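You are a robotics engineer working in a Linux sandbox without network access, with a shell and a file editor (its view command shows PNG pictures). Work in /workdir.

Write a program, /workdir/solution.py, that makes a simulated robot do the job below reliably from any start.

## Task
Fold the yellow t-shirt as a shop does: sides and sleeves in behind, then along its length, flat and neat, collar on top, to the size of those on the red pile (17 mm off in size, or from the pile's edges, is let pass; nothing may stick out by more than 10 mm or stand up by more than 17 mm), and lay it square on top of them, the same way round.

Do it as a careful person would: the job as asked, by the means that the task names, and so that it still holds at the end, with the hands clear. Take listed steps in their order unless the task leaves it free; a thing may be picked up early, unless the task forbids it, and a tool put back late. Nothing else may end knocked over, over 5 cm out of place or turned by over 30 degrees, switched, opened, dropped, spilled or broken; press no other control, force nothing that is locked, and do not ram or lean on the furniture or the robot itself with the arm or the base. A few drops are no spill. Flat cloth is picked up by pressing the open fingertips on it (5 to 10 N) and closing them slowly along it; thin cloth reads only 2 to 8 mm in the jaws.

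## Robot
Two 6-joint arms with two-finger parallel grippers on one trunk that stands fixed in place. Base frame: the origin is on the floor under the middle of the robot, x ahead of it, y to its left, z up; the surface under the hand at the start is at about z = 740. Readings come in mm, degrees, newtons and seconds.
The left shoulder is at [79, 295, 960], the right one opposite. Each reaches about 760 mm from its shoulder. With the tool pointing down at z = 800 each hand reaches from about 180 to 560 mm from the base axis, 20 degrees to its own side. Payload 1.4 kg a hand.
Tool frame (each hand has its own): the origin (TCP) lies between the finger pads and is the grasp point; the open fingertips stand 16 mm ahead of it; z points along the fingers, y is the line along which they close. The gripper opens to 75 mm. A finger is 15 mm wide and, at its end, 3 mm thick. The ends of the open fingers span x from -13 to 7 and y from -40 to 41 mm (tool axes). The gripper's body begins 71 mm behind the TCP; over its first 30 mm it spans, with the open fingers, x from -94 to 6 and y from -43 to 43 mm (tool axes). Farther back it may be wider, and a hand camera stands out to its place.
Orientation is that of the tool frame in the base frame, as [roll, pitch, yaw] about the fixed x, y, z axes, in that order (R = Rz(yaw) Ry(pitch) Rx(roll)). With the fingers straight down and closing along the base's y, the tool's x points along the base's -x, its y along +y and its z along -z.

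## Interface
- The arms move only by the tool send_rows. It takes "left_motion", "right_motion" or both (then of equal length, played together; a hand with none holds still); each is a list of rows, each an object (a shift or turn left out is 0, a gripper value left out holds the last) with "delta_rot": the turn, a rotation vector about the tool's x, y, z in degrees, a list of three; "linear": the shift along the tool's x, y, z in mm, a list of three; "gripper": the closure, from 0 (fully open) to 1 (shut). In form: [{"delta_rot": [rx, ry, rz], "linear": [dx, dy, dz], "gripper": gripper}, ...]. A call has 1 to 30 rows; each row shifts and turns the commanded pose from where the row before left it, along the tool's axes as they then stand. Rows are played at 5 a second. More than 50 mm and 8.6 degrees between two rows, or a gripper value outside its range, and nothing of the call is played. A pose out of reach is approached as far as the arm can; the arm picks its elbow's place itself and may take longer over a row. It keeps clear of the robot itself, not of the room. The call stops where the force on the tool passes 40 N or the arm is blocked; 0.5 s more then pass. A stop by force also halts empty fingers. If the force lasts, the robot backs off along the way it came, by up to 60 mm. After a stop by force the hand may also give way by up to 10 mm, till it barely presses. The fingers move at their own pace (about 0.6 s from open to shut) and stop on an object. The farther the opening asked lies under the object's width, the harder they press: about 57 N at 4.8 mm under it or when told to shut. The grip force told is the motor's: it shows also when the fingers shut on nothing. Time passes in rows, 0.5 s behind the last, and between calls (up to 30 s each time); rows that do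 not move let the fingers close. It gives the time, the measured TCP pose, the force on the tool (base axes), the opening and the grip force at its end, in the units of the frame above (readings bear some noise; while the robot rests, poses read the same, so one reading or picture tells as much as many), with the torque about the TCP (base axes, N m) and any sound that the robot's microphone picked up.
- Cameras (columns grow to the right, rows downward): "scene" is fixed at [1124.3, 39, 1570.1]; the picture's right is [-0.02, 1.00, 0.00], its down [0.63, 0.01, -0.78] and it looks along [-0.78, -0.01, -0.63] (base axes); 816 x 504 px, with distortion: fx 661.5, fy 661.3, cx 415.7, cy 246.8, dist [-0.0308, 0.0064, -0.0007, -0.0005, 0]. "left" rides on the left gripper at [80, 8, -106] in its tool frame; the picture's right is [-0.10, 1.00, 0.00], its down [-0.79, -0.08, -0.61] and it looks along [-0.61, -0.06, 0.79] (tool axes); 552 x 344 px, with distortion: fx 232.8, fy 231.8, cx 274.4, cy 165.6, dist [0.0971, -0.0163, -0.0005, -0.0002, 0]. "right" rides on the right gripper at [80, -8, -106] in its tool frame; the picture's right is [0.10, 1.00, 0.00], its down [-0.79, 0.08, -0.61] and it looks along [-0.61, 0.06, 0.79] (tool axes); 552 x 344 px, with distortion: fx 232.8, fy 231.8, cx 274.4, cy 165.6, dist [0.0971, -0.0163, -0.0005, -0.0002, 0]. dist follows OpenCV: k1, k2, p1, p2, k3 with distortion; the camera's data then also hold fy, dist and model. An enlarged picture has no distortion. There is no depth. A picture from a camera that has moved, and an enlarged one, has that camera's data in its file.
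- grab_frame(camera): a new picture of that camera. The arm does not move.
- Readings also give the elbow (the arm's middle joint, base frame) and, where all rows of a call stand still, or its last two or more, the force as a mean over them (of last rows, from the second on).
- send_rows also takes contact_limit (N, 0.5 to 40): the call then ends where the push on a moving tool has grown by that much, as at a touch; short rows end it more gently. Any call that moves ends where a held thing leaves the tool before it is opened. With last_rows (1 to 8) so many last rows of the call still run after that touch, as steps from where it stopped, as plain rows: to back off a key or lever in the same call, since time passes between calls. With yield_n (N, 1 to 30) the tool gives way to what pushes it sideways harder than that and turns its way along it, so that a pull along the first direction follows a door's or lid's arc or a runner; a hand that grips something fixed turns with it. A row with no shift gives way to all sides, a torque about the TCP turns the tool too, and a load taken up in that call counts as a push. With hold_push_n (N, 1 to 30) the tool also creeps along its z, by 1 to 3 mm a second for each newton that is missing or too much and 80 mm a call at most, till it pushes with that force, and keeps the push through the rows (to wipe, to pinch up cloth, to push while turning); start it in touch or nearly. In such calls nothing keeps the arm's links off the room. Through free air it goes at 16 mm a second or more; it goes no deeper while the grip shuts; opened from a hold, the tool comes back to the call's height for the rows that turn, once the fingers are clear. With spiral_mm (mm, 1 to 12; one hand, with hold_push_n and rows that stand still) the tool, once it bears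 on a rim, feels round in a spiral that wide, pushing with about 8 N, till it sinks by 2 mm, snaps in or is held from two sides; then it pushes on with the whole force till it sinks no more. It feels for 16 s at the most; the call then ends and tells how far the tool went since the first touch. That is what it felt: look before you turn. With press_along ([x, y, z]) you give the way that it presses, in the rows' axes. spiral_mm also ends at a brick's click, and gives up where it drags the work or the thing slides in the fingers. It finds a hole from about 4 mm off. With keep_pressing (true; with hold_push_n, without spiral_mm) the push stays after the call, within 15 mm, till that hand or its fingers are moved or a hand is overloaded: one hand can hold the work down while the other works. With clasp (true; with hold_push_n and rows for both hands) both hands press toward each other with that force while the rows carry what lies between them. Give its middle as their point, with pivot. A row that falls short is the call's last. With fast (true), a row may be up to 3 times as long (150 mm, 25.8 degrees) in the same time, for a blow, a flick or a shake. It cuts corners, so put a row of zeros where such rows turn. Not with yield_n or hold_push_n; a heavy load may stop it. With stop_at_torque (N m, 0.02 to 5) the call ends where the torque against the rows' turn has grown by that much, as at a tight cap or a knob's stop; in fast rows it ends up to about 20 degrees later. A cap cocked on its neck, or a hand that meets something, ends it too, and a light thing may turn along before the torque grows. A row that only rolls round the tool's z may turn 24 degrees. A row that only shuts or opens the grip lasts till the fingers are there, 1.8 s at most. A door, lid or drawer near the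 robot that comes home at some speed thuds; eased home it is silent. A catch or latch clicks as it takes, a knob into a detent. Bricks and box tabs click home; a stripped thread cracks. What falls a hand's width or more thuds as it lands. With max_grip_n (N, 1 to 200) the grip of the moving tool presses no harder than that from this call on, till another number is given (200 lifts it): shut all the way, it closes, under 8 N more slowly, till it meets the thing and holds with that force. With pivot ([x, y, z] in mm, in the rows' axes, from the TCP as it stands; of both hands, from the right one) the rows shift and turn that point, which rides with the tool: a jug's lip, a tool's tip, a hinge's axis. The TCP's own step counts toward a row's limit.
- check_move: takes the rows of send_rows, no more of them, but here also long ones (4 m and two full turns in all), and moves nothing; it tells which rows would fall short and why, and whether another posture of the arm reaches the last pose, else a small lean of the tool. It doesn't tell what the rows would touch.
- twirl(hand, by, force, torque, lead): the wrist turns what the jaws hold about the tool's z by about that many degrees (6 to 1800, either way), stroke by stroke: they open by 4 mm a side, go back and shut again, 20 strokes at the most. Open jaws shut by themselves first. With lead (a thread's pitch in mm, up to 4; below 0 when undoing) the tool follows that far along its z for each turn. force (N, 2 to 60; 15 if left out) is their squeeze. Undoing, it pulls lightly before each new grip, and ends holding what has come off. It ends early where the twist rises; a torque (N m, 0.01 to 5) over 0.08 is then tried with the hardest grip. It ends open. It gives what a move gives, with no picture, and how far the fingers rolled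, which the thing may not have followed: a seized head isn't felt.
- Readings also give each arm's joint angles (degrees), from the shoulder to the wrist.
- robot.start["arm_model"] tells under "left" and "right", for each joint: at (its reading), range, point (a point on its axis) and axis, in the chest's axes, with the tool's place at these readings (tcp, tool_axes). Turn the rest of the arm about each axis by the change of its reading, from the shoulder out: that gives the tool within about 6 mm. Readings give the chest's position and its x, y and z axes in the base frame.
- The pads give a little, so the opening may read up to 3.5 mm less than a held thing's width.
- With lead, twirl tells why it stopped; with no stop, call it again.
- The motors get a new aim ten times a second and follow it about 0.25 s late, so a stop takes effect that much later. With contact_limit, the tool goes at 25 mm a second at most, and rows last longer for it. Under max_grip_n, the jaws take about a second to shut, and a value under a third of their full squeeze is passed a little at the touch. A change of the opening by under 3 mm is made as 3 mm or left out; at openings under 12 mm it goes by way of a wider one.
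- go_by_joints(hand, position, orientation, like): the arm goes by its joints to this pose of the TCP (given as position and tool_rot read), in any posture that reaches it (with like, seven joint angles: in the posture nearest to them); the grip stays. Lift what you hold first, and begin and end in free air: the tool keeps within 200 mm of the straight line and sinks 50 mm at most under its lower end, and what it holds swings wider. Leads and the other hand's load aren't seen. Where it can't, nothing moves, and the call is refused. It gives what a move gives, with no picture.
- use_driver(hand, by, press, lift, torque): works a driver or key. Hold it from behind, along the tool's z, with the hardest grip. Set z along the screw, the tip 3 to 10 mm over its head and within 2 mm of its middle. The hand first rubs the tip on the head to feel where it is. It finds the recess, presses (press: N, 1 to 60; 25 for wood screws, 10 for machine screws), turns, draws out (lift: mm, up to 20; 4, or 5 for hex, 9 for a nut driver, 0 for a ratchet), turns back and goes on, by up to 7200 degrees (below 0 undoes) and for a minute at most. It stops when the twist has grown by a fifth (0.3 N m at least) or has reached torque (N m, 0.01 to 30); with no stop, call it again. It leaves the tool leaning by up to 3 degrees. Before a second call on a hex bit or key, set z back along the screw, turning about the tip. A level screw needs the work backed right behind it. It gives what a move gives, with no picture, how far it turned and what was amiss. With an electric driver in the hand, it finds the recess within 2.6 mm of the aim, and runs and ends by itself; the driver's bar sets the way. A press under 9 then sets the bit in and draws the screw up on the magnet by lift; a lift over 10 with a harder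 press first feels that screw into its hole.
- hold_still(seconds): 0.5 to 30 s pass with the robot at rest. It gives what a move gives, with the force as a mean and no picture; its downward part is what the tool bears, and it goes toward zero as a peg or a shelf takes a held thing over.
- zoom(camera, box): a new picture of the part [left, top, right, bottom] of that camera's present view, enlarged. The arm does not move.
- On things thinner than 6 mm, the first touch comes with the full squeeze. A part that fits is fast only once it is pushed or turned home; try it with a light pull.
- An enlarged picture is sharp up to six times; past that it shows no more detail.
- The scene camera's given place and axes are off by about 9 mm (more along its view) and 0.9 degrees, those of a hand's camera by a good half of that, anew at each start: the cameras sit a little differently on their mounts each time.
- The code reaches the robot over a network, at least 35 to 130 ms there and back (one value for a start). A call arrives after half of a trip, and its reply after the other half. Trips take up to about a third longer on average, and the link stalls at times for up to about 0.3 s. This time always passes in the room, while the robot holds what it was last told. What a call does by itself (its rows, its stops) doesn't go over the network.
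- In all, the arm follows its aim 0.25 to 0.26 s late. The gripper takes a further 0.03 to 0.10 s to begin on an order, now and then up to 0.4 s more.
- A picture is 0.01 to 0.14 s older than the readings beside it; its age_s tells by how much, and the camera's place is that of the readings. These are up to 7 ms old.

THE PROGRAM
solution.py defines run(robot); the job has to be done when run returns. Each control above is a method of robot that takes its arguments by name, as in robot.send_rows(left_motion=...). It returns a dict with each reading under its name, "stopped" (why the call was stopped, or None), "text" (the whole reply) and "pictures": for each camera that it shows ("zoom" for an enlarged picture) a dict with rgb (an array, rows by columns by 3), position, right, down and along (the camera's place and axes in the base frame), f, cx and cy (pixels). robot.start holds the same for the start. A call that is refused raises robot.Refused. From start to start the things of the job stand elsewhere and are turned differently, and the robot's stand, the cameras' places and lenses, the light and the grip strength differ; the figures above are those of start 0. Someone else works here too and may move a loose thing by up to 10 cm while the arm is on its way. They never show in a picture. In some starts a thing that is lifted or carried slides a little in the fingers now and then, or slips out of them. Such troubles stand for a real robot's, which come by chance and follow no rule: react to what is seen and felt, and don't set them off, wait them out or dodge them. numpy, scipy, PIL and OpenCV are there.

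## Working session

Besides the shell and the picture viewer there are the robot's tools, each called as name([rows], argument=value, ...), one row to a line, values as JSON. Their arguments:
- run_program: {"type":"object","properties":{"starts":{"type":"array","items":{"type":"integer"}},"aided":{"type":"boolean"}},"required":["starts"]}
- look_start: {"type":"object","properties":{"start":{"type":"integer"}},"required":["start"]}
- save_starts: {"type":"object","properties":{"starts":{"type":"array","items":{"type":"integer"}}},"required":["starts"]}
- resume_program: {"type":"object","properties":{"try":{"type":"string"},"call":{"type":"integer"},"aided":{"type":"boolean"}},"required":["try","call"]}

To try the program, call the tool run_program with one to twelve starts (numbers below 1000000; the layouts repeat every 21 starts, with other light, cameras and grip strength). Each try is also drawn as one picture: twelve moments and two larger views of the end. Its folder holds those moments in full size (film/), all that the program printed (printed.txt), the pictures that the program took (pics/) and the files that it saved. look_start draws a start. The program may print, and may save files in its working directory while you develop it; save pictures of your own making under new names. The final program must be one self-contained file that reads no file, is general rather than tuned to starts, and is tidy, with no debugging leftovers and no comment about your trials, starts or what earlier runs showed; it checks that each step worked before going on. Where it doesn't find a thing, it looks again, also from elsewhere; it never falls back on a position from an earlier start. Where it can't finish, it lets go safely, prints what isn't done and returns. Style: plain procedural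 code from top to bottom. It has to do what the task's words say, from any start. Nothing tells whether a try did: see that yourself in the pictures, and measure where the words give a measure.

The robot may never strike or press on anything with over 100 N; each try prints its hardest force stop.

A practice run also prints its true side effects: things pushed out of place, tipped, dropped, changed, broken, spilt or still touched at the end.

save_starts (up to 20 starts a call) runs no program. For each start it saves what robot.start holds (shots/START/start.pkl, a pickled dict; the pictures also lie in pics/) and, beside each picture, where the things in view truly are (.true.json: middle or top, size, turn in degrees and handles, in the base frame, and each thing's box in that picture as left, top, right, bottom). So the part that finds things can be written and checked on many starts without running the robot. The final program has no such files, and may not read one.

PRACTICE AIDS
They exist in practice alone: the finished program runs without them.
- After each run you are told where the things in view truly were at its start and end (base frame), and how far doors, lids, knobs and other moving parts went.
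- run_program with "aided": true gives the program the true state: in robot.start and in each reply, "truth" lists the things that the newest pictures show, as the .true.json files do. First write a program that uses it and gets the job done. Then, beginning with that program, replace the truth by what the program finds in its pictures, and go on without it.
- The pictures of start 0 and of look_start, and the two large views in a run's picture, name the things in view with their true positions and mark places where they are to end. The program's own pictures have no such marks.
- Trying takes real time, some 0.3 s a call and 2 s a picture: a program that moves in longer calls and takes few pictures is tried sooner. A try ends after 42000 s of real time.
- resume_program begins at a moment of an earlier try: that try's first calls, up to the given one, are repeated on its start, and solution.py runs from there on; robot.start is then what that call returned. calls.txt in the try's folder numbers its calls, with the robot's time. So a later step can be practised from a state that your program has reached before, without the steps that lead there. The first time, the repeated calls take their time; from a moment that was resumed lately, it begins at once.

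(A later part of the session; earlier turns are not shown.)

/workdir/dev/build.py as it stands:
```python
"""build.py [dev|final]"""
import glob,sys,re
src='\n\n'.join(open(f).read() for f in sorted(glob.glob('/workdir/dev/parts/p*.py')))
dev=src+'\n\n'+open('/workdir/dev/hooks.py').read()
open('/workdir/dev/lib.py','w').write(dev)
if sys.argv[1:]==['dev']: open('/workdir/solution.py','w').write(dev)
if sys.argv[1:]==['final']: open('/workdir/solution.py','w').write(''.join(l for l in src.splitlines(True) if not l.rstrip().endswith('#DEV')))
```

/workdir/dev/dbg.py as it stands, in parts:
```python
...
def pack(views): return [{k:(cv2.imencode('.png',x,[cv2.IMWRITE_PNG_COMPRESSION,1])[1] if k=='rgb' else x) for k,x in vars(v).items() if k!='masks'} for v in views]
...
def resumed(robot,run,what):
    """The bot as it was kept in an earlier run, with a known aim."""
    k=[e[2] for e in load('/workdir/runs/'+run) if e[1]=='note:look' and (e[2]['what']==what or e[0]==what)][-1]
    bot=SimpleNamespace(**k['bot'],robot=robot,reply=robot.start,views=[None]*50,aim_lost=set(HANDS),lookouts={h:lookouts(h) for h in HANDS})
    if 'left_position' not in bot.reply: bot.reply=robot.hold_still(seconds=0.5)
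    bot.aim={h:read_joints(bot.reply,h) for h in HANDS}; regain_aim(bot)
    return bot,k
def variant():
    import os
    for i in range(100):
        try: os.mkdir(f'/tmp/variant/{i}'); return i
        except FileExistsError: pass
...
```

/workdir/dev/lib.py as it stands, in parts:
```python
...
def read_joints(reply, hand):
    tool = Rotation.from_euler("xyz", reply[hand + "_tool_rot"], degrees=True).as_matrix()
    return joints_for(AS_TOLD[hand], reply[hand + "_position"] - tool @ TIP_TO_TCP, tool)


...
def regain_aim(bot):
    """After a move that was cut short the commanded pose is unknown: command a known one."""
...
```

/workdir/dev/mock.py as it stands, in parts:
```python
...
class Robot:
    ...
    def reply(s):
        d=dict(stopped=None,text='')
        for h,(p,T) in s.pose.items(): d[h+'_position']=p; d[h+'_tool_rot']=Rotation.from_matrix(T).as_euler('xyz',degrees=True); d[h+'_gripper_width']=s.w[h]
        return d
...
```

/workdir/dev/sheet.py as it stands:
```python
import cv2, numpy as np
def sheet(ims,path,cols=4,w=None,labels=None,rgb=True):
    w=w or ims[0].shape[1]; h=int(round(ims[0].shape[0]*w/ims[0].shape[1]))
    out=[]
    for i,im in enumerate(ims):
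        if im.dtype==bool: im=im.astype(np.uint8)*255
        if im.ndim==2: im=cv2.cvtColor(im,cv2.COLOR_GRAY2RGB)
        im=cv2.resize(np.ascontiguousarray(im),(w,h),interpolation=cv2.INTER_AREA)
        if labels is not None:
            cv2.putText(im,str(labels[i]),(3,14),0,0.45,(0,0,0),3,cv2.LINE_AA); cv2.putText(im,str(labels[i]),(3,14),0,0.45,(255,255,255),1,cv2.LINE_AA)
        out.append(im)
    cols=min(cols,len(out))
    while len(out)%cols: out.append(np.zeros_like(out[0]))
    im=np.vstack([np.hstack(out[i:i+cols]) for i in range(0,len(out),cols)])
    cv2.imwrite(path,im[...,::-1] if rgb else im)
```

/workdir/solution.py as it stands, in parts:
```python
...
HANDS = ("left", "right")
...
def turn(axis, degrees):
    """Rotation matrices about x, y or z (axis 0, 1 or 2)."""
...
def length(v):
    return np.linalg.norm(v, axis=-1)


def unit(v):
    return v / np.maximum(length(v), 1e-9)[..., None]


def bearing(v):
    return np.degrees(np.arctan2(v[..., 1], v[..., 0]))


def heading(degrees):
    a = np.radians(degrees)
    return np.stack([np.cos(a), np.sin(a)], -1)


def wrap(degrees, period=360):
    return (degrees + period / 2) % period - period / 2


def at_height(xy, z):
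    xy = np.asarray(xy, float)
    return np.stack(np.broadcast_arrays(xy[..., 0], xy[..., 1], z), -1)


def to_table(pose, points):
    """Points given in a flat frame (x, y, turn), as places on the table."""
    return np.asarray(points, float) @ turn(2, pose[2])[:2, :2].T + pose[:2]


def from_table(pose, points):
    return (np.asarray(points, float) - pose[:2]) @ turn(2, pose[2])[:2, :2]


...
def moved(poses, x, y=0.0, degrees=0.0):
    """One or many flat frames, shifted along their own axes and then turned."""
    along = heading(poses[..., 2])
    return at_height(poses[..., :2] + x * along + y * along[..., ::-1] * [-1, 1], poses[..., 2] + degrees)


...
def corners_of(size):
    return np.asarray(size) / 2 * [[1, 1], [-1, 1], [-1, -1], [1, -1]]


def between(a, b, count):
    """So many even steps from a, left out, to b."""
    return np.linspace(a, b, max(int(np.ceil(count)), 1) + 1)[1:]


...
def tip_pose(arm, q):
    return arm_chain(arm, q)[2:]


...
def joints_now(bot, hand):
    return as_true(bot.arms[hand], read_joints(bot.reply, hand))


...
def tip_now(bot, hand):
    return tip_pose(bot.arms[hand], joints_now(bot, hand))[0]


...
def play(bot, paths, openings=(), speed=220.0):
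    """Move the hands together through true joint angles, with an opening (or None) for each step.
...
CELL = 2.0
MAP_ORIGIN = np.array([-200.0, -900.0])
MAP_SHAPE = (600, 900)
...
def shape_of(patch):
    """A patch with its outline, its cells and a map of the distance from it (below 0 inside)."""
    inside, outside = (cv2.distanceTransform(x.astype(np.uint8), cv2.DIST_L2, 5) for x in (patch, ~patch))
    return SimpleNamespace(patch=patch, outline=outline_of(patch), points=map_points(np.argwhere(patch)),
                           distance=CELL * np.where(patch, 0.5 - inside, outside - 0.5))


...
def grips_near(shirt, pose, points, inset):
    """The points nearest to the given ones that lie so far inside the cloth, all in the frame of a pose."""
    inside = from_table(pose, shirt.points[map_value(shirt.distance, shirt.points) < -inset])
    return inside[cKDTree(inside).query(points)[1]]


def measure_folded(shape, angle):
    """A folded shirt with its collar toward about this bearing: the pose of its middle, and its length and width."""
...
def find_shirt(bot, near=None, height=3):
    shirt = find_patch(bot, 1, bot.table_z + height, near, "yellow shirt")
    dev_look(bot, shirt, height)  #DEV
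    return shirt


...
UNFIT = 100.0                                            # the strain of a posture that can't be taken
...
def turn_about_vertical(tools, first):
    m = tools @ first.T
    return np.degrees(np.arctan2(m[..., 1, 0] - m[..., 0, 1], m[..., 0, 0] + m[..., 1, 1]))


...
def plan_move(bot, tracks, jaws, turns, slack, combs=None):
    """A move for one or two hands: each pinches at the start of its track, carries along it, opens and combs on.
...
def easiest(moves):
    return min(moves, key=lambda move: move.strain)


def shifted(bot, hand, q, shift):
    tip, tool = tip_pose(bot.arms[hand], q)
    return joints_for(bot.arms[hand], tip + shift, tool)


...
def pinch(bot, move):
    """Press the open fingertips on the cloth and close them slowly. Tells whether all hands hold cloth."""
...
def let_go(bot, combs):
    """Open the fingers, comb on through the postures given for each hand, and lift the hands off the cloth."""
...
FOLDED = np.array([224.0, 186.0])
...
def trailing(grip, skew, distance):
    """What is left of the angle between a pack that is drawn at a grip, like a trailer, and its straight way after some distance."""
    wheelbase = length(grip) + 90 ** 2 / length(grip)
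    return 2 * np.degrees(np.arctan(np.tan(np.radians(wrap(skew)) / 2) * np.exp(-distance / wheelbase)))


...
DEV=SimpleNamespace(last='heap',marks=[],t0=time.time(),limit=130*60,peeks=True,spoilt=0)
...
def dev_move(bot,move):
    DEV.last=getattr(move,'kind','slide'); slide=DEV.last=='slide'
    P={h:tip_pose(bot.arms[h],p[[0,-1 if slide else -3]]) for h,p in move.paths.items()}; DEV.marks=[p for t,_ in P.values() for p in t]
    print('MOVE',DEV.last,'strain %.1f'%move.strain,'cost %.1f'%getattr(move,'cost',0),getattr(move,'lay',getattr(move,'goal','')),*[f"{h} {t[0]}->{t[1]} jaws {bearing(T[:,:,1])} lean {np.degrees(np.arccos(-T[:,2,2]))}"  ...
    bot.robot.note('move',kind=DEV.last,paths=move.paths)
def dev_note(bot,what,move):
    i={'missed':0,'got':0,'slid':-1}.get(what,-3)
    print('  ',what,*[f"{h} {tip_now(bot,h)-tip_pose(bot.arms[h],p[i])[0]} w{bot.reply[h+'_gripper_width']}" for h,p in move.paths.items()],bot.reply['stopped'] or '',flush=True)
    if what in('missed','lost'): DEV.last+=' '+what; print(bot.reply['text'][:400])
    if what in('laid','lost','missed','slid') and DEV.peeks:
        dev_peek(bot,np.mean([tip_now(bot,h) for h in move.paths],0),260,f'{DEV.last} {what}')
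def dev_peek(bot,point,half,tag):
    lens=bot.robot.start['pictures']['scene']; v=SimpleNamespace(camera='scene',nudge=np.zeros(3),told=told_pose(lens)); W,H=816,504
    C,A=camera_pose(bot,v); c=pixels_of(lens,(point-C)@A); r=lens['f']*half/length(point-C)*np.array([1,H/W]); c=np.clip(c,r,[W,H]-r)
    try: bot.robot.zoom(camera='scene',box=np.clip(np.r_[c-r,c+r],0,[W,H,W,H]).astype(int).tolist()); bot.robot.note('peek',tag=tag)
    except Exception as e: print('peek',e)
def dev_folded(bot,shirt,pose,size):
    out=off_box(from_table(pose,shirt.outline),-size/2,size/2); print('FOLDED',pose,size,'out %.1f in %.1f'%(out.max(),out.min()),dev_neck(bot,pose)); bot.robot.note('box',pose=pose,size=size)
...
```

View /workdir/view/a.png

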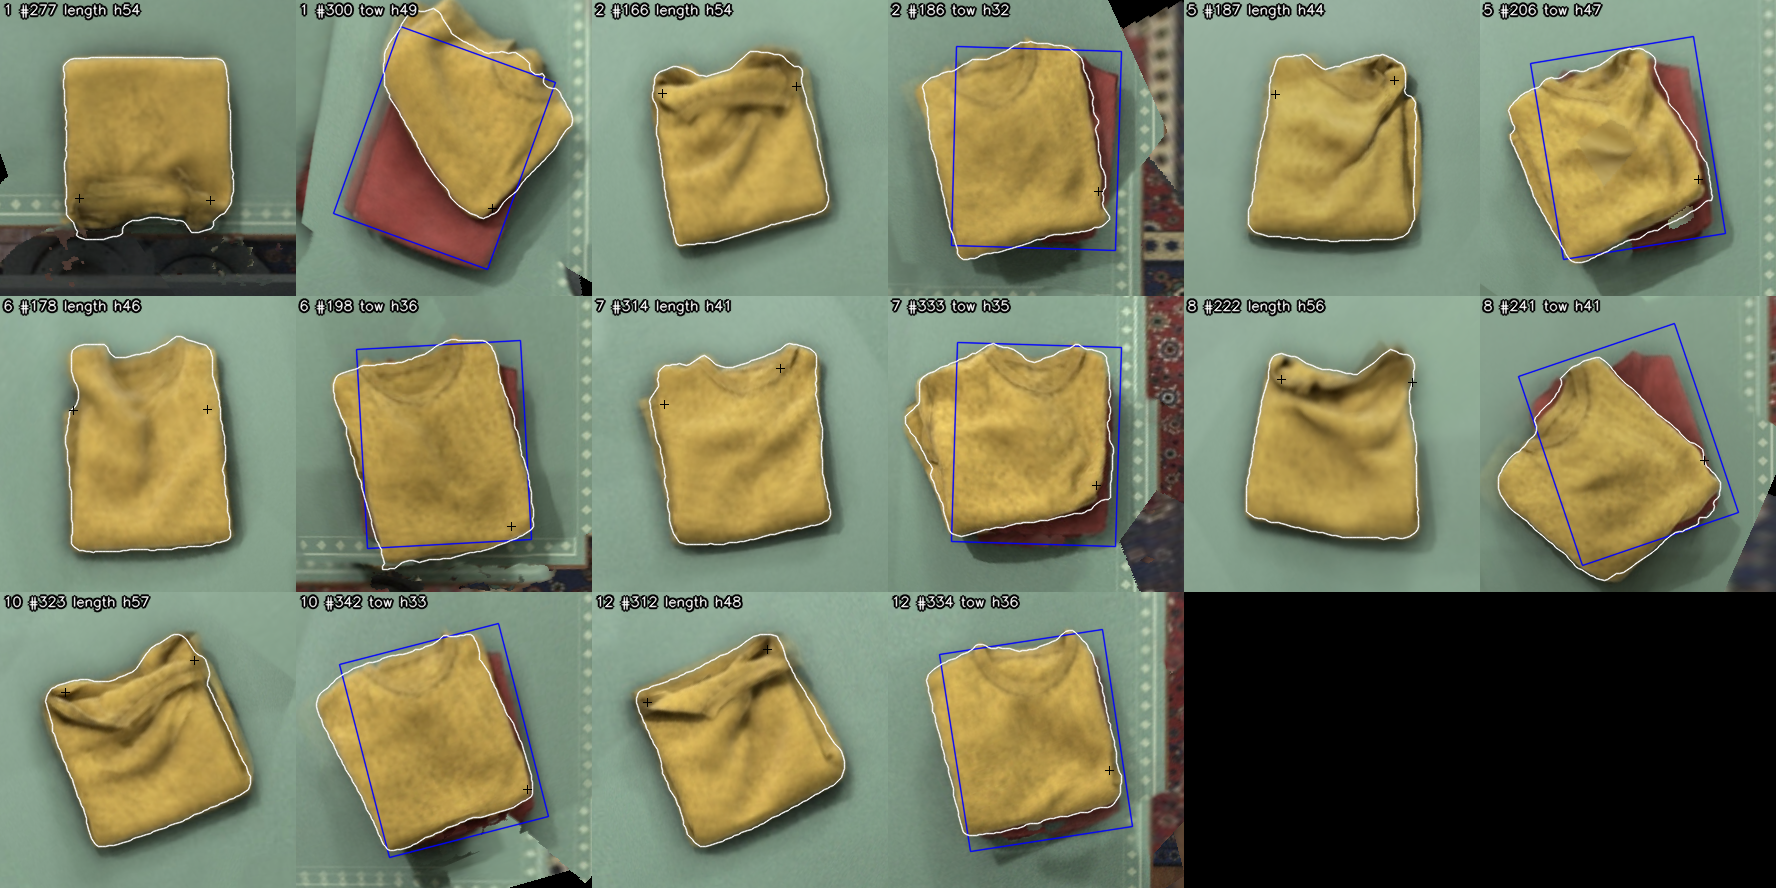

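```bash
cd /workdir/dev; python3 build.py; cat > ex2.py <<'EOF'
"""Experiments on carrying the pack."""
from dbg import *
DEV.limit=1e9; DEV.peeks=False
def pack_look(bot,pose,height,tag):
    DEV.last=tag
    shirt=find_shirt(bot,to_table(pose,corners_of(FOLDED+40)),height)
    pose,size=measure_folded(shirt,pose[2]); dev_folded(bot,shirt,pose,size)
    if height>40: print('ON PILE',from_table(bot.pile.pose,pose[:2]),'turn %.1f'%wrap(pose[2]-bot.pile.pose[2]),size)
    dev_peek(bot,np.r_[pose[:2],bot.table_z+height],200,tag+' end')
    return shirt,pose,size
def plan_hang(bot,pose,grip,hand,level0,goal,level1,profile,out=None,inward=0.4):
    """profile: rows of (to_go,height) of the way down."""
    out=unit(grip) if out is None else np.array(out,float)
    start=to_table(pose,grip); end=to_table(goal,grip); first=pose[2]+bearing(out); way=heading(goal[2]+bearing(out)); swing=wrap(goal[2]-pose[2])
    profile=np.array(profile,float); down=at_height(end-profile[:,:1]*way,level1+14+profile[:,1]); H=down[0,2]
    s=np.array([0,0.12,0.35,0.65,1]); up=at_height(start-heading(first)*(inward*(H-level0)*s**1.5)[:,None],level0+(H-level0)*s)
    across=between(up[-1],down[0],max(length(up[-1]-down[0])/60,abs(swing)/15,1))
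    track=np.vstack([up,across,down[1:]]); turns=swing*np.r_[np.zeros(len(up)),between(0,1,len(across)),np.ones(len(down)-1)]
    m=plan_move(bot,{hand:track},{hand:first},turns,(15,6)); m.kind='hang'; m.follows=turn(2,swing)[:2,:2]; m.cuts=[0,len(up)-1,len(up)+len(across)-1,len(track)-6,len(track)-4,len(track)-1]
    return m
def do(bot,move,tag,speed=220,trim=True):
    dev_move(bot,move); h,=move.paths; path=move.paths[h]
    assert move.strain<UNFIT-3
    ok=pinch(bot,move); dev_note(bot,'got' if ok else 'missed',move)
    if not ok: let_go(bot,{h:[]}); return False
    off=(tip_now(bot,h)-tip_pose(bot.arms[h],path[0])[0])[:2]
    path=shifted(bot,h,path[1:],at_height(between(off,move.follows@off,len(path)-1),0))
    first=tip_pose(bot.arms[h],joints_now(bot,h))[1]
    for a,b in zip(move.cuts,move.cuts[1:]):
        if b<=a: continue
        play(bot,{h:path[a:b]},speed=speed); t=tip_now(bot,h); dev_peek(bot,np.r_[t[:2],(t[2]+bot.pile.top)/2],260,f'{tag} {b}')
        y=[x for x in bot.robot.truth or []]
        print('   at',b,t,t-tip_pose(bot.arms[h],path[b-1])[0],'twist %.1f'%turn_about_vertical(tip_pose(bot.arms[h],joints_now(bot,h))[1],first),'w',bot.reply[h+'_gripper_width'],[(x['centre'],x.get('yaw') or round(float(bearing(np.array(x['neck'])-x['centre'])),1)) for x in y])
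    mark=tip_pose(bot.arms[h],path[-3])[0]; sh=mark-tip_now(bot,h)
    if trim and length(sh)>5:
        path=shifted(bot,h,path,np.clip(sh,-15,15)); play(bot,{h:path[-3:-2]},speed=110); print('   trimmed',tip_now(bot,h)-mark)
    bot.robot.grab_frame(camera=h)
    let_go(bot,{h:path[-2:]}); return True
def easiest_hand(f): return easiest(f(h) for h in HANDS)
FULL=[(260,215),(205,170),(135,130),(70,90),(35,60),(15,35),(4,15),(0,0)]
EOF
cat > x6.py <<'EOF'
import os; os.environ["OPENBLAS_NUM_THREADS"]="1"
import sys; sys.path.insert(0,'/workdir/dev')
from ex2 import *
@guarded
def run(robot):
    bot,k=resumed(robot,'017_start2',166); pile=bot.pile
    shirt=shape_of(cv2.fillPoly(np.zeros(MAP_SHAPE,'u1'),[((k['outline']-MAP_ORIGIN)/CELL).round().astype('i4')[:,::-1]],1)>0)
    pose,size=measure_folded(shirt,10); pose=moved(pose,(FOLDED[0]-size[0])/2); size[0]=FOLDED[0]; level=bot.table_z
    for i in range(2):
        grip=grips_near(shirt,pose,np.array([[0,-size[1]/2]]),15)[0]; print('grip',grip)
        do(bot,easiest_hand(lambda h:plan_hang(bot,pose,grip,h,level,pile.pose,pile.top,FULL,[0,-1])),f'side{i}')
        shirt,pose,size=pack_look(bot,pile.pose,54,f'side{i}'); level=pile.top
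EOF
cp x6.py ../solution.py; cat peeks.py
```

```text
"""peeks.py cols width run... : all peek pictures"""
from dbg import *
ims=[];lab=[]
for spec in sys.argv[3:]:
    r,*pick=spec.split(':',1); L=load('/workdir/runs/'+(r if 'start' in r else r.replace('_','_start',1))); got=[]
    for e,f in zip(L,L[1:]):
        if f[1]=='note:peek' and 'zoom' in e[3].get('pictures',{}): got.append((dec(e[3]['pictures']['zoom'])['rgb'],f"{r} {f[2]['tag']}"))
    if pick: got=[g for g in got if any(p in g[1] for p in pick[0].split(','))]
    ims+=[g[0] for g in got]; lab+=[g[1] for g in got]
sheet(ims,'/workdir/view/b.png',int(sys.argv[1]),int(sys.argv[2]),labels=lab)
```

resume_program(try="017_start2", call=166, aided=true)

```text
start 2: the program ran to its end; ended at 234 s after 5 calls; force stops 0; side effects: child tee is still touched; picture: runs/018_start2/film.png
truly, at the start (base frame, mm): yellow t-shirt middle [394.0, 143.0, 772.0], its own corners (two of the hem, then the upper outer ends) [[329.0, 145.0, 741.0], [366.0, 137.0, 741.0], [422.0, 50.0, 741.0], [341.0, 220.0, 741.0]], the middle of its top edge [491.0, 130.0, 741.0], 22% lying open; folded red t-shirt middle [426.0, -261.0, 771.0], turned -92.0 degrees; folded red t-shirt middle [425.0, -260.0, 750.0], turned -95.0 degrees
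truly, at the end (base frame, mm): yellow t-shirt middle [630.0, 116.0, 887.0], its own corners (two of the hem, then the upper outer ends) [[712.0, 116.0, 749.0], [659.0, 89.0, 937.0], [665.0, 115.0, 889.0], [651.0, 119.0, 747.0]], the middle of its top edge [664.0, 69.0, 871.0], 14% lying open
```

```bash
cd /workdir/dev; cat ../runs/018_start2/printed.txt | cut -c1-260 | head -60
```

```text
wall start 08:20:57
  #1 go_by_joints t=223.3 real=2/2 L [535.4, 132.9, 1201.5] F[0.9, 1.0, -0.2] w74.9 R [642.3, -112.8, 1122.0] F[-1.6, -0.4, -1.5] w74.9 
  #2 go_by_joints t=224.1 real=2/4 L [535.4, 132.9, 1201.5] F[0.6, 0.0, -0.1] w74.9 R [642.7, -113.2, 1122.0] F[2.1, 0.3, 0.6] w74.9 
grip [ -1.  -74.6]
MOVE hang strain 0.9 cost 0.0  right [646.  -10.  744.4]->[ 419.6 -332.9  796. ] jaws [100.3  84.5] lean [40. 15.] 
  #3 send_rows t=227.9 real=6/11 L [202.9, 507.6, 1087.0] F[1.0, 0.8, -0.2] w36.0 R [608.5, -6.9, 891.3] F[1.0, 0.2, 2.1] w36.0 
  #4 send_rows t=230.9 real=40/50 L [202.9, 507.5, 1086.9] F[0.8, 1.5, 0.7] w36.0 R [627.5, 6.1, 767.8] F[-8.7, -5.1, 8.5] w5.0 
   got right [-6.4  6.5 -1.3] w5.0 
  #5 send_rows t=233.7 real=63/113 L [202.8, 507.5, 1086.9] F[0.1, 0.2, 1.2] w36.0 R [605.6, 97.0, 1022.0] F[9.4, 5.8, 1.4] w4.7 
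Traceback (most recent call last):
  File "/workdir/dev/dbg.py", line 82, in run
    try: f(Rec(robot))
         ~^^^^^^^^^^^^
  File "solution.py", line 11, in run
    do(bot,easiest_hand(lambda h:plan_hang(bot,pose,grip,h,level,pile.pose,pile.top,FULL,[0,-1])),f'side{i}')
    ~~^^^^^^^^^^^^^^^^^^^^^^^^^^^^^^^^^^^^^^^^^^^^^^^^^^^^^^^^^^^^^^^^^^^^^^^^^^^^^^^^^^^^^^^^^^^^^^^^^^^^^^^
  File "/workdir/dev/ex2.py", line 31, in do
    play(bot,{h:path[a:b]},speed=speed); t=tip_now(bot,h); dev_peek(bot,np.r_[t[:2],(t[2]+bot.pile.top)/2],260,f'{tag} {b}')
                                                           ~~~~~~~~^^^^^^^^^^^^^^^^^^^^^^^^^^^^^^^^^^^^^^^^^^^^^^^^^^^^^^^^^
  File "/workdir/dev/lib.py", line 1919, in dev_peek
    lens=bot.robot.start['pictures']['scene']; v=SimpleNamespace(camera='scene',nudge=np.zeros(3),told=told_pose(lens)); W,H=816,504
         ~~~~~~~~~~~~~~~~~~~~~~~~~~~^^^^^^^^^
KeyError: 'scene'
cpu 2.354070109 08:22:51
                                                                                                                                                                                                                                                                    
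```

```bash
cd /workdir/dev; python3 - <<'EOF'
s=open('dbg.py').read()
s=s.replace("    bot.aim={h:read_joints(bot.reply,h) for h in HANDS}; regain_aim(bot)\n    return bot,k","    robot.start=dict(robot.start,pictures=robot.grab_frame(camera='scene')['pictures'])\n    bot.aim={h:read_joints(bot.reply,h) for h in HANDS}; regain_aim(bot)\n    return bot,k")
open('dbg.py','w').write(s)
EOF
grep -n "robot.start=" dbg.py
```

```text
72:    robot.start=dict(robot.start,pictures=robot.grab_frame(camera='scene')['pictures'])
```

resume_program(try="017_start2", call=166, aided=true)

```text
start 2: the program ran to its end; ended at 276 s after 51 calls; force stops 0; side effects: none; picture: runs/019_start2/film.png
truly, at the start (base frame, mm): yellow t-shirt middle [394.0, 143.0, 772.0], its own corners (two of the hem, then the upper outer ends) [[329.0, 145.0, 741.0], [366.0, 137.0, 741.0], [422.0, 50.0, 741.0], [341.0, 220.0, 741.0]], the middle of its top edge [491.0, 130.0, 741.0], 22% lying open; folded red t-shirt middle [426.0, -261.0, 771.0], turned -92.0 degrees; folded red t-shirt middle [425.0, -260.0, 750.0], turned -95.0 degrees
truly, at the end (base frame, mm): yellow t-shirt middle [396.0, -227.0, 790.0], its own corners (two of the hem, then the upper outer ends) [[478.0, -97.0, 742.0], [450.0, -285.0, 793.0], [445.0, -257.0, 796.0], [473.0, -81.0, 754.0]], the middle of its top edge [464.0, -319.0, 783.0], 30% lying open
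```

```bash
cd /workdir/dev; grep -v "^  #" ../runs/019_start2/printed.txt | cut -c1-260 | head -60; ./py peeks.py 4 440 019_2
```

```text
wall start 08:25:52
grip [ -1.  -74.6]
MOVE hang strain 0.9 cost 0.0  right [646.  -10.  744.4]->[ 419.6 -332.9  796. ] jaws [100.3  84.5] lean [40. 15.] 
   got right [-5.6  4.8 -1.2] w5.0 
   at 4 [622.9  96.7 993.3] [  1.6  -5.  -17.6] twist -2.1 w 5.0 [([630.0, 113.0, 894.0], -45.6)]
   at 9 [ 423.3  -68.3 1007.3] [ 1.1 -0.6 -3.7] twist -9.9 w 5.0 [([411.0, -60.0, 899.0], -30.7), ([426.0, -261.0, 771.0], -92.0), ([425.0, -260.0, 750.0], -95.0)]
   at 11 [ 418.1 -191.7  926.6] [-0.5  0.8  0.7] twist -10.8 w 4.7 [([404.0, -151.0, 833.0], -27.9), ([426.0, -261.0, 771.0], -92.0), ([425.0, -260.0, 750.0], -95.0)]
   at 13 [ 417.8 -288.   857.3] [2.  4.4 1.4] twist -13.4 w 4.7 [([403.0, -196.0, 801.0], 6.3), ([426.0, -261.0, 771.0], -92.0), ([425.0, -260.0, 750.0], -95.0)]
   at 16 [ 419.6 -322.   799.5] [4.7 5.2 3.5] twist -15.4 w 4.7 [([406.0, -216.0, 787.0], 13.7), ([426.0, -261.0, 771.0], -92.0), ([425.0, -260.0, 750.0], -95.0)]
   trimmed [ 2.8  3.1 -0.1]
LOOK #28 after side0 t=6min area 45312 views 7 {'centre': [404.0, -215.0, 786.0], 'top_z': 834.0} [[426.0, -261.0, 771.0]]
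FOLDED [ 403.1 -182.8  401.8] [185.7 314.4] out 47.5 in -76.1 ('neck', array([ 51.6, -65.2]))
ON PILE [-22.  75.] turn 43.5 [185.7 314.4]
grip [  -5.4 -136.4]
MOVE hang strain 0.2 cost 0.0  right [ 490.  -288.   783.2]->[ 413.4 -394.5  796. ] jaws [131.8  89. ] lean [10. 15.] 
   got right [-3.9  4.  -0.6] w4.0 
   at 4 [ 425.1 -214.7 1007.3] [-0.8  0.6 -3.7] twist -4.1 w 4.0 [([406.0, -203.0, 838.0], 14.0), ([426.0, -261.0, 771.0], -92.0), ([425.0, -260.0, 750.0], -95.0)]
   at 7 [ 418.8 -133.6 1009.4] [ 0.  -3.7 -1.6] twist -37.5 w 3.6 [([402.0, -167.0, 840.0], 16.1), ([426.0, -261.0, 771.0], -92.0), ([425.0, -260.0, 750.0], -95.0)]
   at 9 [ 416.9 -253.   928.8] [1.3 1.6 2.9] twist -45.9 w 3.6 [([395.0, -192.0, 806.0], -39.9), ([426.0, -261.0, 771.0], -92.0), ([425.0, -260.0, 750.0], -95.0)]
   at 11 [ 414.5 -351.8  856.8] [1.3 2.6 0.9] twist -40.8 w 3.6 [([395.0, -214.0, 796.0], -50.5), ([426.0, -261.0, 771.0], -92.0), ([425.0, -260.0, 750.0], -95.0)]
   at 14 [ 414.3 -385.5  798.1] [1.4 3.7 2.1] twist -42.5 w 3.6 [([397.0, -230.0, 791.0], -53.1), ([426.0, -261.0, 771.0], -92.0), ([425.0, -260.0, 750.0], -95.0)]
LOOK #50 after side1 t=11min area 41612 views 5 {'centre': [396.0, -227.0, 790.0], 'top_z': 838.0} []
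FOLDED [ 415.3 -220.5  409.4] [234.  218.6] out 11.9 in -53.8 ('neck', array([ -43.1, -101. ]))
ON PILE [-8.6 37.6] turn 51.1 [234.  218.6]
cpu 5.2646534 08:36:47
                                                                                                                                                                                                                                                                    
```

View /workdir/view/b.png

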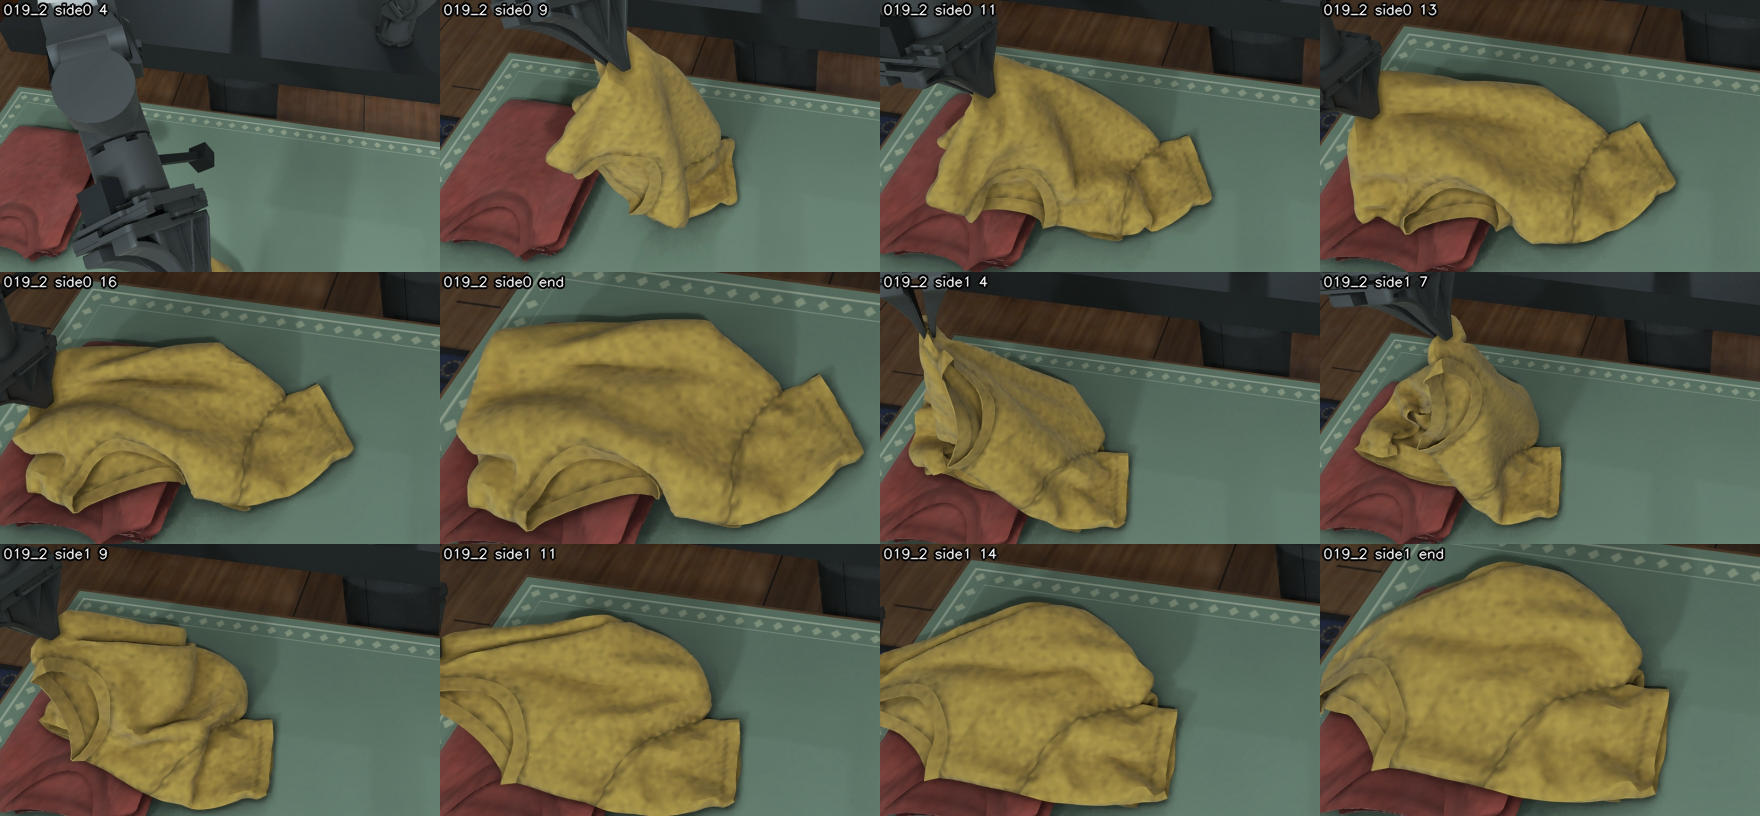

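```bash
cd /workdir/dev; cat >> ex2.py <<'EOF'
def from_outline(k): return shape_of(cv2.fillPoly(np.zeros(MAP_SHAPE,'u1'),[((k['outline']-MAP_ORIGIN)/CELL).round().astype('i4')[:,::-1]],1)>0)
def plan_drag(bot,pose,grip,hand,vias,goal,lift,out):
    out=np.array(out,float); start=to_table(pose,grip); end=to_table(goal,grip-3*out); first=pose[2]+bearing(out)
    P=np.vstack([start,*vias,end]); d=np.r_[np.cumsum(length(np.diff(P,axis=0))[::-1])[::-1],0]; total=d[0]
    lifts=lift*np.array([0.95,0.7,0.4,0]); x=lifts**2/(lifts+130)
    to_go=np.r_[total,np.linspace(total-10,x[0]+20,int(total/40)),x]
    places=np.stack([np.interp(-to_go,-d,v) for v in P.T],1)
    heights=np.interp(to_go,[x[0]+20,150,230,300],[bot.pile.top+lift,bot.pile.top+0.8*lift,bot.pile.top+25,bot.table_z+40])
    heights[:2],heights[-4:]=bot.table_z+np.array([0,25]),bot.pile.top+14+(lifts*(lift-14)/lift)
    angles=[first]
    for step in np.diff(places,axis=0):
        skew=wrap(angles[-1]-bearing(step)); angles.append(angles[-1]+trailing(grip,skew,length(step))-skew)
    print('model angles',np.array(angles)-bearing(out))
    m=plan_move(bot,{hand:at_height(places,heights)},{hand:first},np.array(angles)-first,(15,8)); m.kind='drag'; m.follows=np.eye(2); n=len(places)
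    m.cuts=[0]+[int(np.argmax(to_go<v)) for v in (330,240,160,90)]+[n-1]; return m
EOF
cat > x6.py <<'EOF'
import os; os.environ["OPENBLAS_NUM_THREADS"]="1"
import sys; sys.path.insert(0,'/workdir/dev')
from ex2 import *
@guarded
def run(robot):
    v=variant(); bot,k=resumed(robot,'017_start2',166); pile=bot.pile; shirt=from_outline(k)
    pose,size=measure_folded(shirt,10); pose=moved(pose,(FOLDED[0]-size[0])/2); size[0]=FOLDED[0]; level=bot.table_z
    if v==0:
        grip=grips_near(shirt,pose,np.array([[-size[0]/2,0]]),15)[0]; print('grip',grip)
        P=[(290,255),(235,210),(170,165),(100,115),(45,70),(17,38),(4,15),(0,0)]
        do(bot,easiest_hand(lambda h:plan_hang(bot,pose,grip,h,level,pile.pose,pile.top,P,[-1,0])),'fold hang')
        pack_look(bot,pile.pose,54,'fold hang')
    if v==1:
        # first by the fold to a place left of the pile
        grip=grips_near(shirt,pose,np.array([[-size[0]/2,0]]),15)[0]; goal=moved(pile.pose,0,290); h='left'
        a,b=to_table(pose,grip),to_table(goal,grip); s=np.linspace(0,1,7); track=at_height(a+s[:,None]*(b-a),level+np.r_[0,25,35,35,35,25,14])
        m=plan_move(bot,{h:track},{h:pose[2]},wrap(goal[2]-pose[2])*s,(15,8)); m.kind='draw'; m.cuts=[0,6]; do(bot,m,'draw',trim=False)
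        shirt,pose,size=pack_look(bot,goal,12,'draw'); pose=moved(pose,(FOLDED[0]-size[0])/2); size[0]=FOLDED[0]
        grip=grips_near(shirt,pose,np.array([[0,-size[1]/2]]),15)[0]; print('grip',grip)
        do(bot,easiest_hand(lambda h:plan_drag(bot,pose,grip,h,[to_table(pile.pose,grip+[0,230])],pile.pose,70,[0,-1])),'side tow')
        pack_look(bot,pile.pose,54,'side tow')
EOF
cp x6.py ../solution.py; rm -rf /tmp/variant; mkdir /tmp/variant
```

```text
(no output)
```

resume_program(try="017_start2", call=166, aided=true)

```text
start 2: the program ran to its end; ended at 252 s after 26 calls; force stops 0; side effects: none; picture: runs/020_start2/film.png
truly, at the start (base frame, mm): yellow t-shirt middle [394.0, 143.0, 772.0], its own corners (two of the hem, then the upper outer ends) [[329.0, 145.0, 741.0], [366.0, 137.0, 741.0], [422.0, 50.0, 741.0], [341.0, 220.0, 741.0]], the middle of its top edge [491.0, 130.0, 741.0], 22% lying open; folded red t-shirt middle [426.0, -261.0, 771.0], turned -92.0 degrees; folded red t-shirt middle [425.0, -260.0, 750.0], turned -95.0 degrees
truly, at the end (base frame, mm): yellow t-shirt middle [450.0, -264.0, 801.0], its own corners (two of the hem, then the upper outer ends) [[531.0, -281.0, 783.0], [497.0, -300.0, 789.0], [530.0, -281.0, 789.0], [549.0, -221.0, 752.0]], the middle of its top edge [540.0, -302.0, 789.0], 24% lying open; folded red t-shirt middle [426.0, -261.0, 771.0], turned -92.0 degrees; folded red t-shirt middle [425.0, -260.0, 750.0], turned -95.0 degrees
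```

resume_program(try="017_start2", call=166, aided=true)

```text
start 2: the program ran to its end; ended at 262 s after 37 calls; force stops 0; side effects: none; picture: runs/021_start2/film.png
truly, at the start (base frame, mm): yellow t-shirt middle [394.0, 143.0, 772.0], its own corners (two of the hem, then the upper outer ends) [[329.0, 145.0, 741.0], [366.0, 137.0, 741.0], [422.0, 50.0, 741.0], [341.0, 220.0, 741.0]], the middle of its top edge [491.0, 130.0, 741.0], 22% lying open; folded red t-shirt middle [426.0, -261.0, 771.0], turned -92.0 degrees; folded red t-shirt middle [425.0, -260.0, 750.0], turned -95.0 degrees
truly, at the end (base frame, mm): yellow t-shirt middle [417.0, -245.0, 797.0], its own corners (two of the hem, then the upper outer ends) [[486.0, -235.0, 798.0], [472.0, -279.0, 790.0], [481.0, -240.0, 787.0], [443.0, -170.0, 790.0]], the middle of its top edge [454.0, -257.0, 816.0], 23% lying open; folded red t-shirt middle [426.0, -261.0, 771.0], turned -92.0 degrees; folded red t-shirt middle [425.0, -260.0, 750.0], turned -95.0 degrees
```

```bash
cd /workdir/dev; grep -hv "^  #" ../runs/02[01]_start2/printed.txt | cut -c1-200 | head -60; ./py peeks.py 4 440 020_2 021_2
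```

```text
wall start 08:38:39
grip [-97.3  -0.3]
MOVE hang strain 0.9 cost 0.0  right [538.   46.  743.9]->[ 325.5 -255.8  796. ] jaws [-179.7  174.2] lean [35. 15.] 
   got right [ 1.5 -3.8 -1.9] w3.6 
   at 4 [ 659.4   63.4 1043.7] [-2.3 -0.9 -7.3] twist -0.9 w 3.6 [([666.0, 72.0, 918.0], 5.1)]
   at 10 [ 614.5 -266.9 1038.3] [ -1.9   1.3 -12.6] twist -15.9 w 3.6 [([618.0, -270.0, 908.0], -39.0), ([426.0, -261.0, 771.0], -92.0), ([425.0, -260.0, 750.0], -95.0)]
   at 12 [ 496.9 -266.1  959.4] [ 0.5 -1.4 -1.6] twist -13.3 w 3.2 [([526.0, -263.0, 836.0], -29.2), ([426.0, -261.0, 771.0], -92.0), ([425.0, -260.0, 750.0], -95.0)]
   at 14 [ 374.2 -260.6  866.6] [2.8 0.5 0.6] twist -11.2 w 3.2 [([480.0, -261.0, 810.0], -21.9), ([426.0, -261.0, 771.0], -92.0), ([425.0, -260.0, 750.0], -95.0)]
   at 17 [ 333.4 -257.8  798.8] [7.1 2.  2.8] twist -10.1 w 3.2 [([453.0, -264.0, 801.0], -22.7), ([426.0, -261.0, 771.0], -92.0), ([425.0, -260.0, 750.0], -95.0)]
   trimmed [ 1.4  0.1 -1.2]
LOOK #25 after fold hang t=5min area 35440 views 5 {'centre': [450.0, -264.0, 801.0], 'top_z': 841.0} [[426.0, -261.0, 771.0], [425.0, -260.0, 750.0]]
FOLDED [ 443.4 -264.9  352.3] [237.5 166.5] out 19.7 in -33.8 ('neck', array([100.7, -23.9]))
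ON PILE [20.8 -5.9] turn -6.0 [237.5 166.5]
cpu 2.572437469 08:43:49
                                                                                                                                                                                                        
wall start 08:44:37
MOVE draw strain 0.3 cost 0.0  left [538.   46.  742.3]->[334.1  34.1 753.9] jaws [10.3 -3.3] lean [20.  24.8] 
   got left [2.  2.2 0.2] w3.6 
   at 6 [339.   37.2 753.4] [ 4.4  2.5 -0.5] twist -12.9 w 3.6 [([420.0, 36.0, 755.0], -4.5), ([425.0, -260.0, 750.0], -95.0), ([426.0, -261.0, 771.0], -92.0)]
LOOK #16 after draw t=2min area 34204 views 5 {'centre': [421.0, 36.0, 755.0], 'top_z': 793.0} 
FOLDED [420.5  34.3 356. ] [203.6 174.2] out 5.1 in -21.3 ('neck', array([40.5,  1.6]))
grip [ -1.6 -71.8]
model angles [356.  356.3 357.3 357.7 357.8 357.9 358.  358.1 358.1 358.1 358.1 358.1]
model angles [356.  356.3 357.3 357.7 357.8 357.9 358.  358.1 358.1 358.1 358.1 358.1]
/workdir/dev/lib.py:1910: RuntimeWarning: invalid value encountered in arccos
  print('MOVE',DEV.last,'strain %.1f'%move.strain,'cost %.1f'%getattr(move,'cost',0),getattr(move,'lay',getattr(move,'goal','')),*[f"{h} {t[0]}->{t[1]} jaws {bearing(T[:,:,1])} lean {np.degrees(np.arc
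MOVE drag strain 0.3 cost 0.0  right [424.  -38.  741.1]->[ 419.2 -327.1  796. ] jaws [86.  85.4] lean [10. nan] 
   got right [-0.1  3.3  3.6] w6.5 
   at 2 [425.  -82.8 801.3] [-0.3  1.3 -1.9] twist 1.3 w 6.1 [([419.0, -21.0, 767.0], -9.2), ([426.0, -261.0, 771.0], -92.0), ([425.0, -260.0, 750.0], -95.0)]
   at 5 [ 422.4 -201.7  837.8] [-0.3  0.8 -3.9] twist 0.4 w 6.1 [([416.0, -153.0, 785.0], 1.6), ([426.0, -261.0, 771.0], -92.0), ([425.0, -260.0, 750.0], -95.0)]
   at 6 [ 424.2 -241.1  843.2] [ 2.7  0.8 -3.6] twist 1.0 w 6.1 [([417.0, -180.0, 796.0], -4.6), ([426.0, -261.0, 771.0], -92.0), ([425.0, -260.0, 750.0], -95.0)]
   at 11 [ 420.8 -321.5  798.9] [1.8 2.3 2.9] twist -0.3 w 6.1 [([417.0, -246.0, 797.0], -23.2), ([426.0, -261.0, 771.0], -92.0), ([425.0, -260.0, 750.0], -95.0)]
LOOK #36 after side tow t=6min area 35256 views 5 {'centre': [417.0, -245.0, 797.0], 'top_z': 835.0} [[426.0, -261.0, 771.0], [425.0, -260.0, 750.0]]
FOLDED [ 422.9 -249.3  357.2] [202.  189.3] out 8.9 in -27.3 ('neck', array([31.4, -6.2]))
ON PILE [-0.1  9.1] turn -1.1 [202.  189.3]
cpu 3.674110769 08:50:25
                                                                                                                                                                                                        
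```

View /workdir/view/b.png

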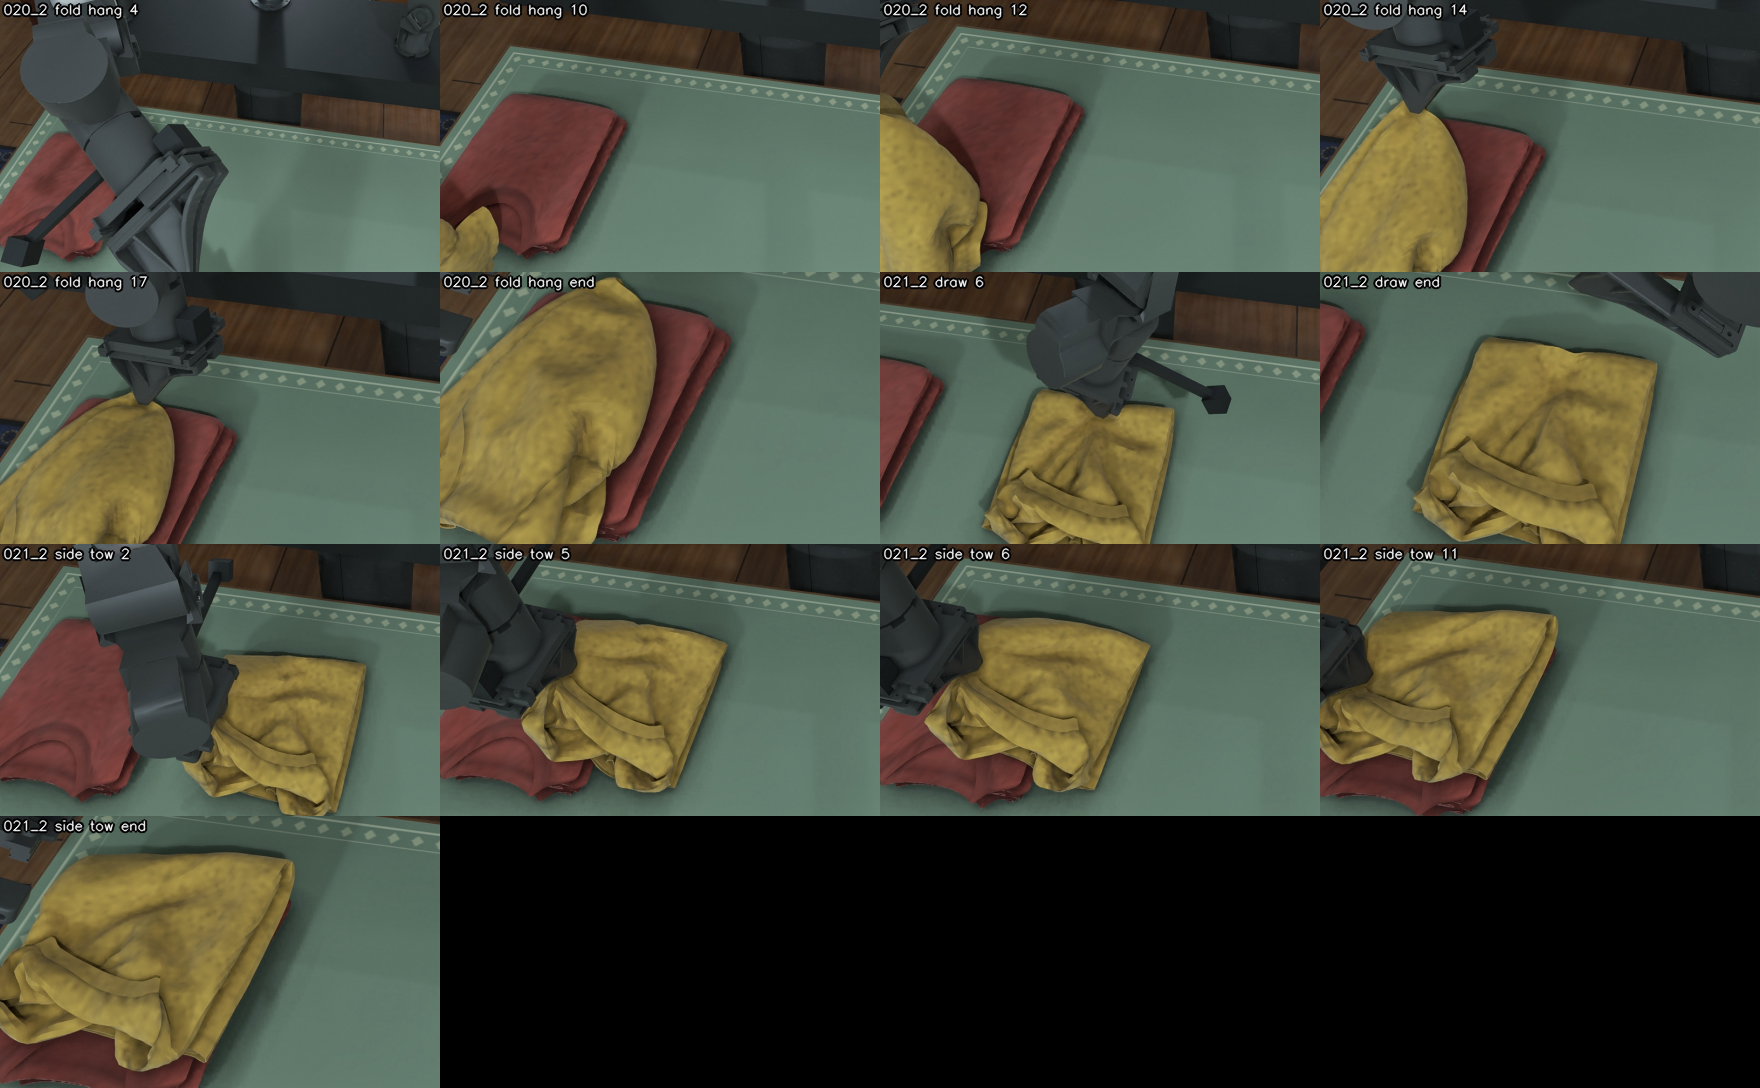

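```bash
cd /workdir/dev; ./py show2.py 021 "draw,side tow" cols=4 res=0.7; cp ../view/a.png ../view/c.png; ./py peeks.py 4 440 017_2:length 017_6:length 017_8:length 017_10:length 017_12:length 017_7:length 017_5:length 017_1:length
```

```text
(no output)
```

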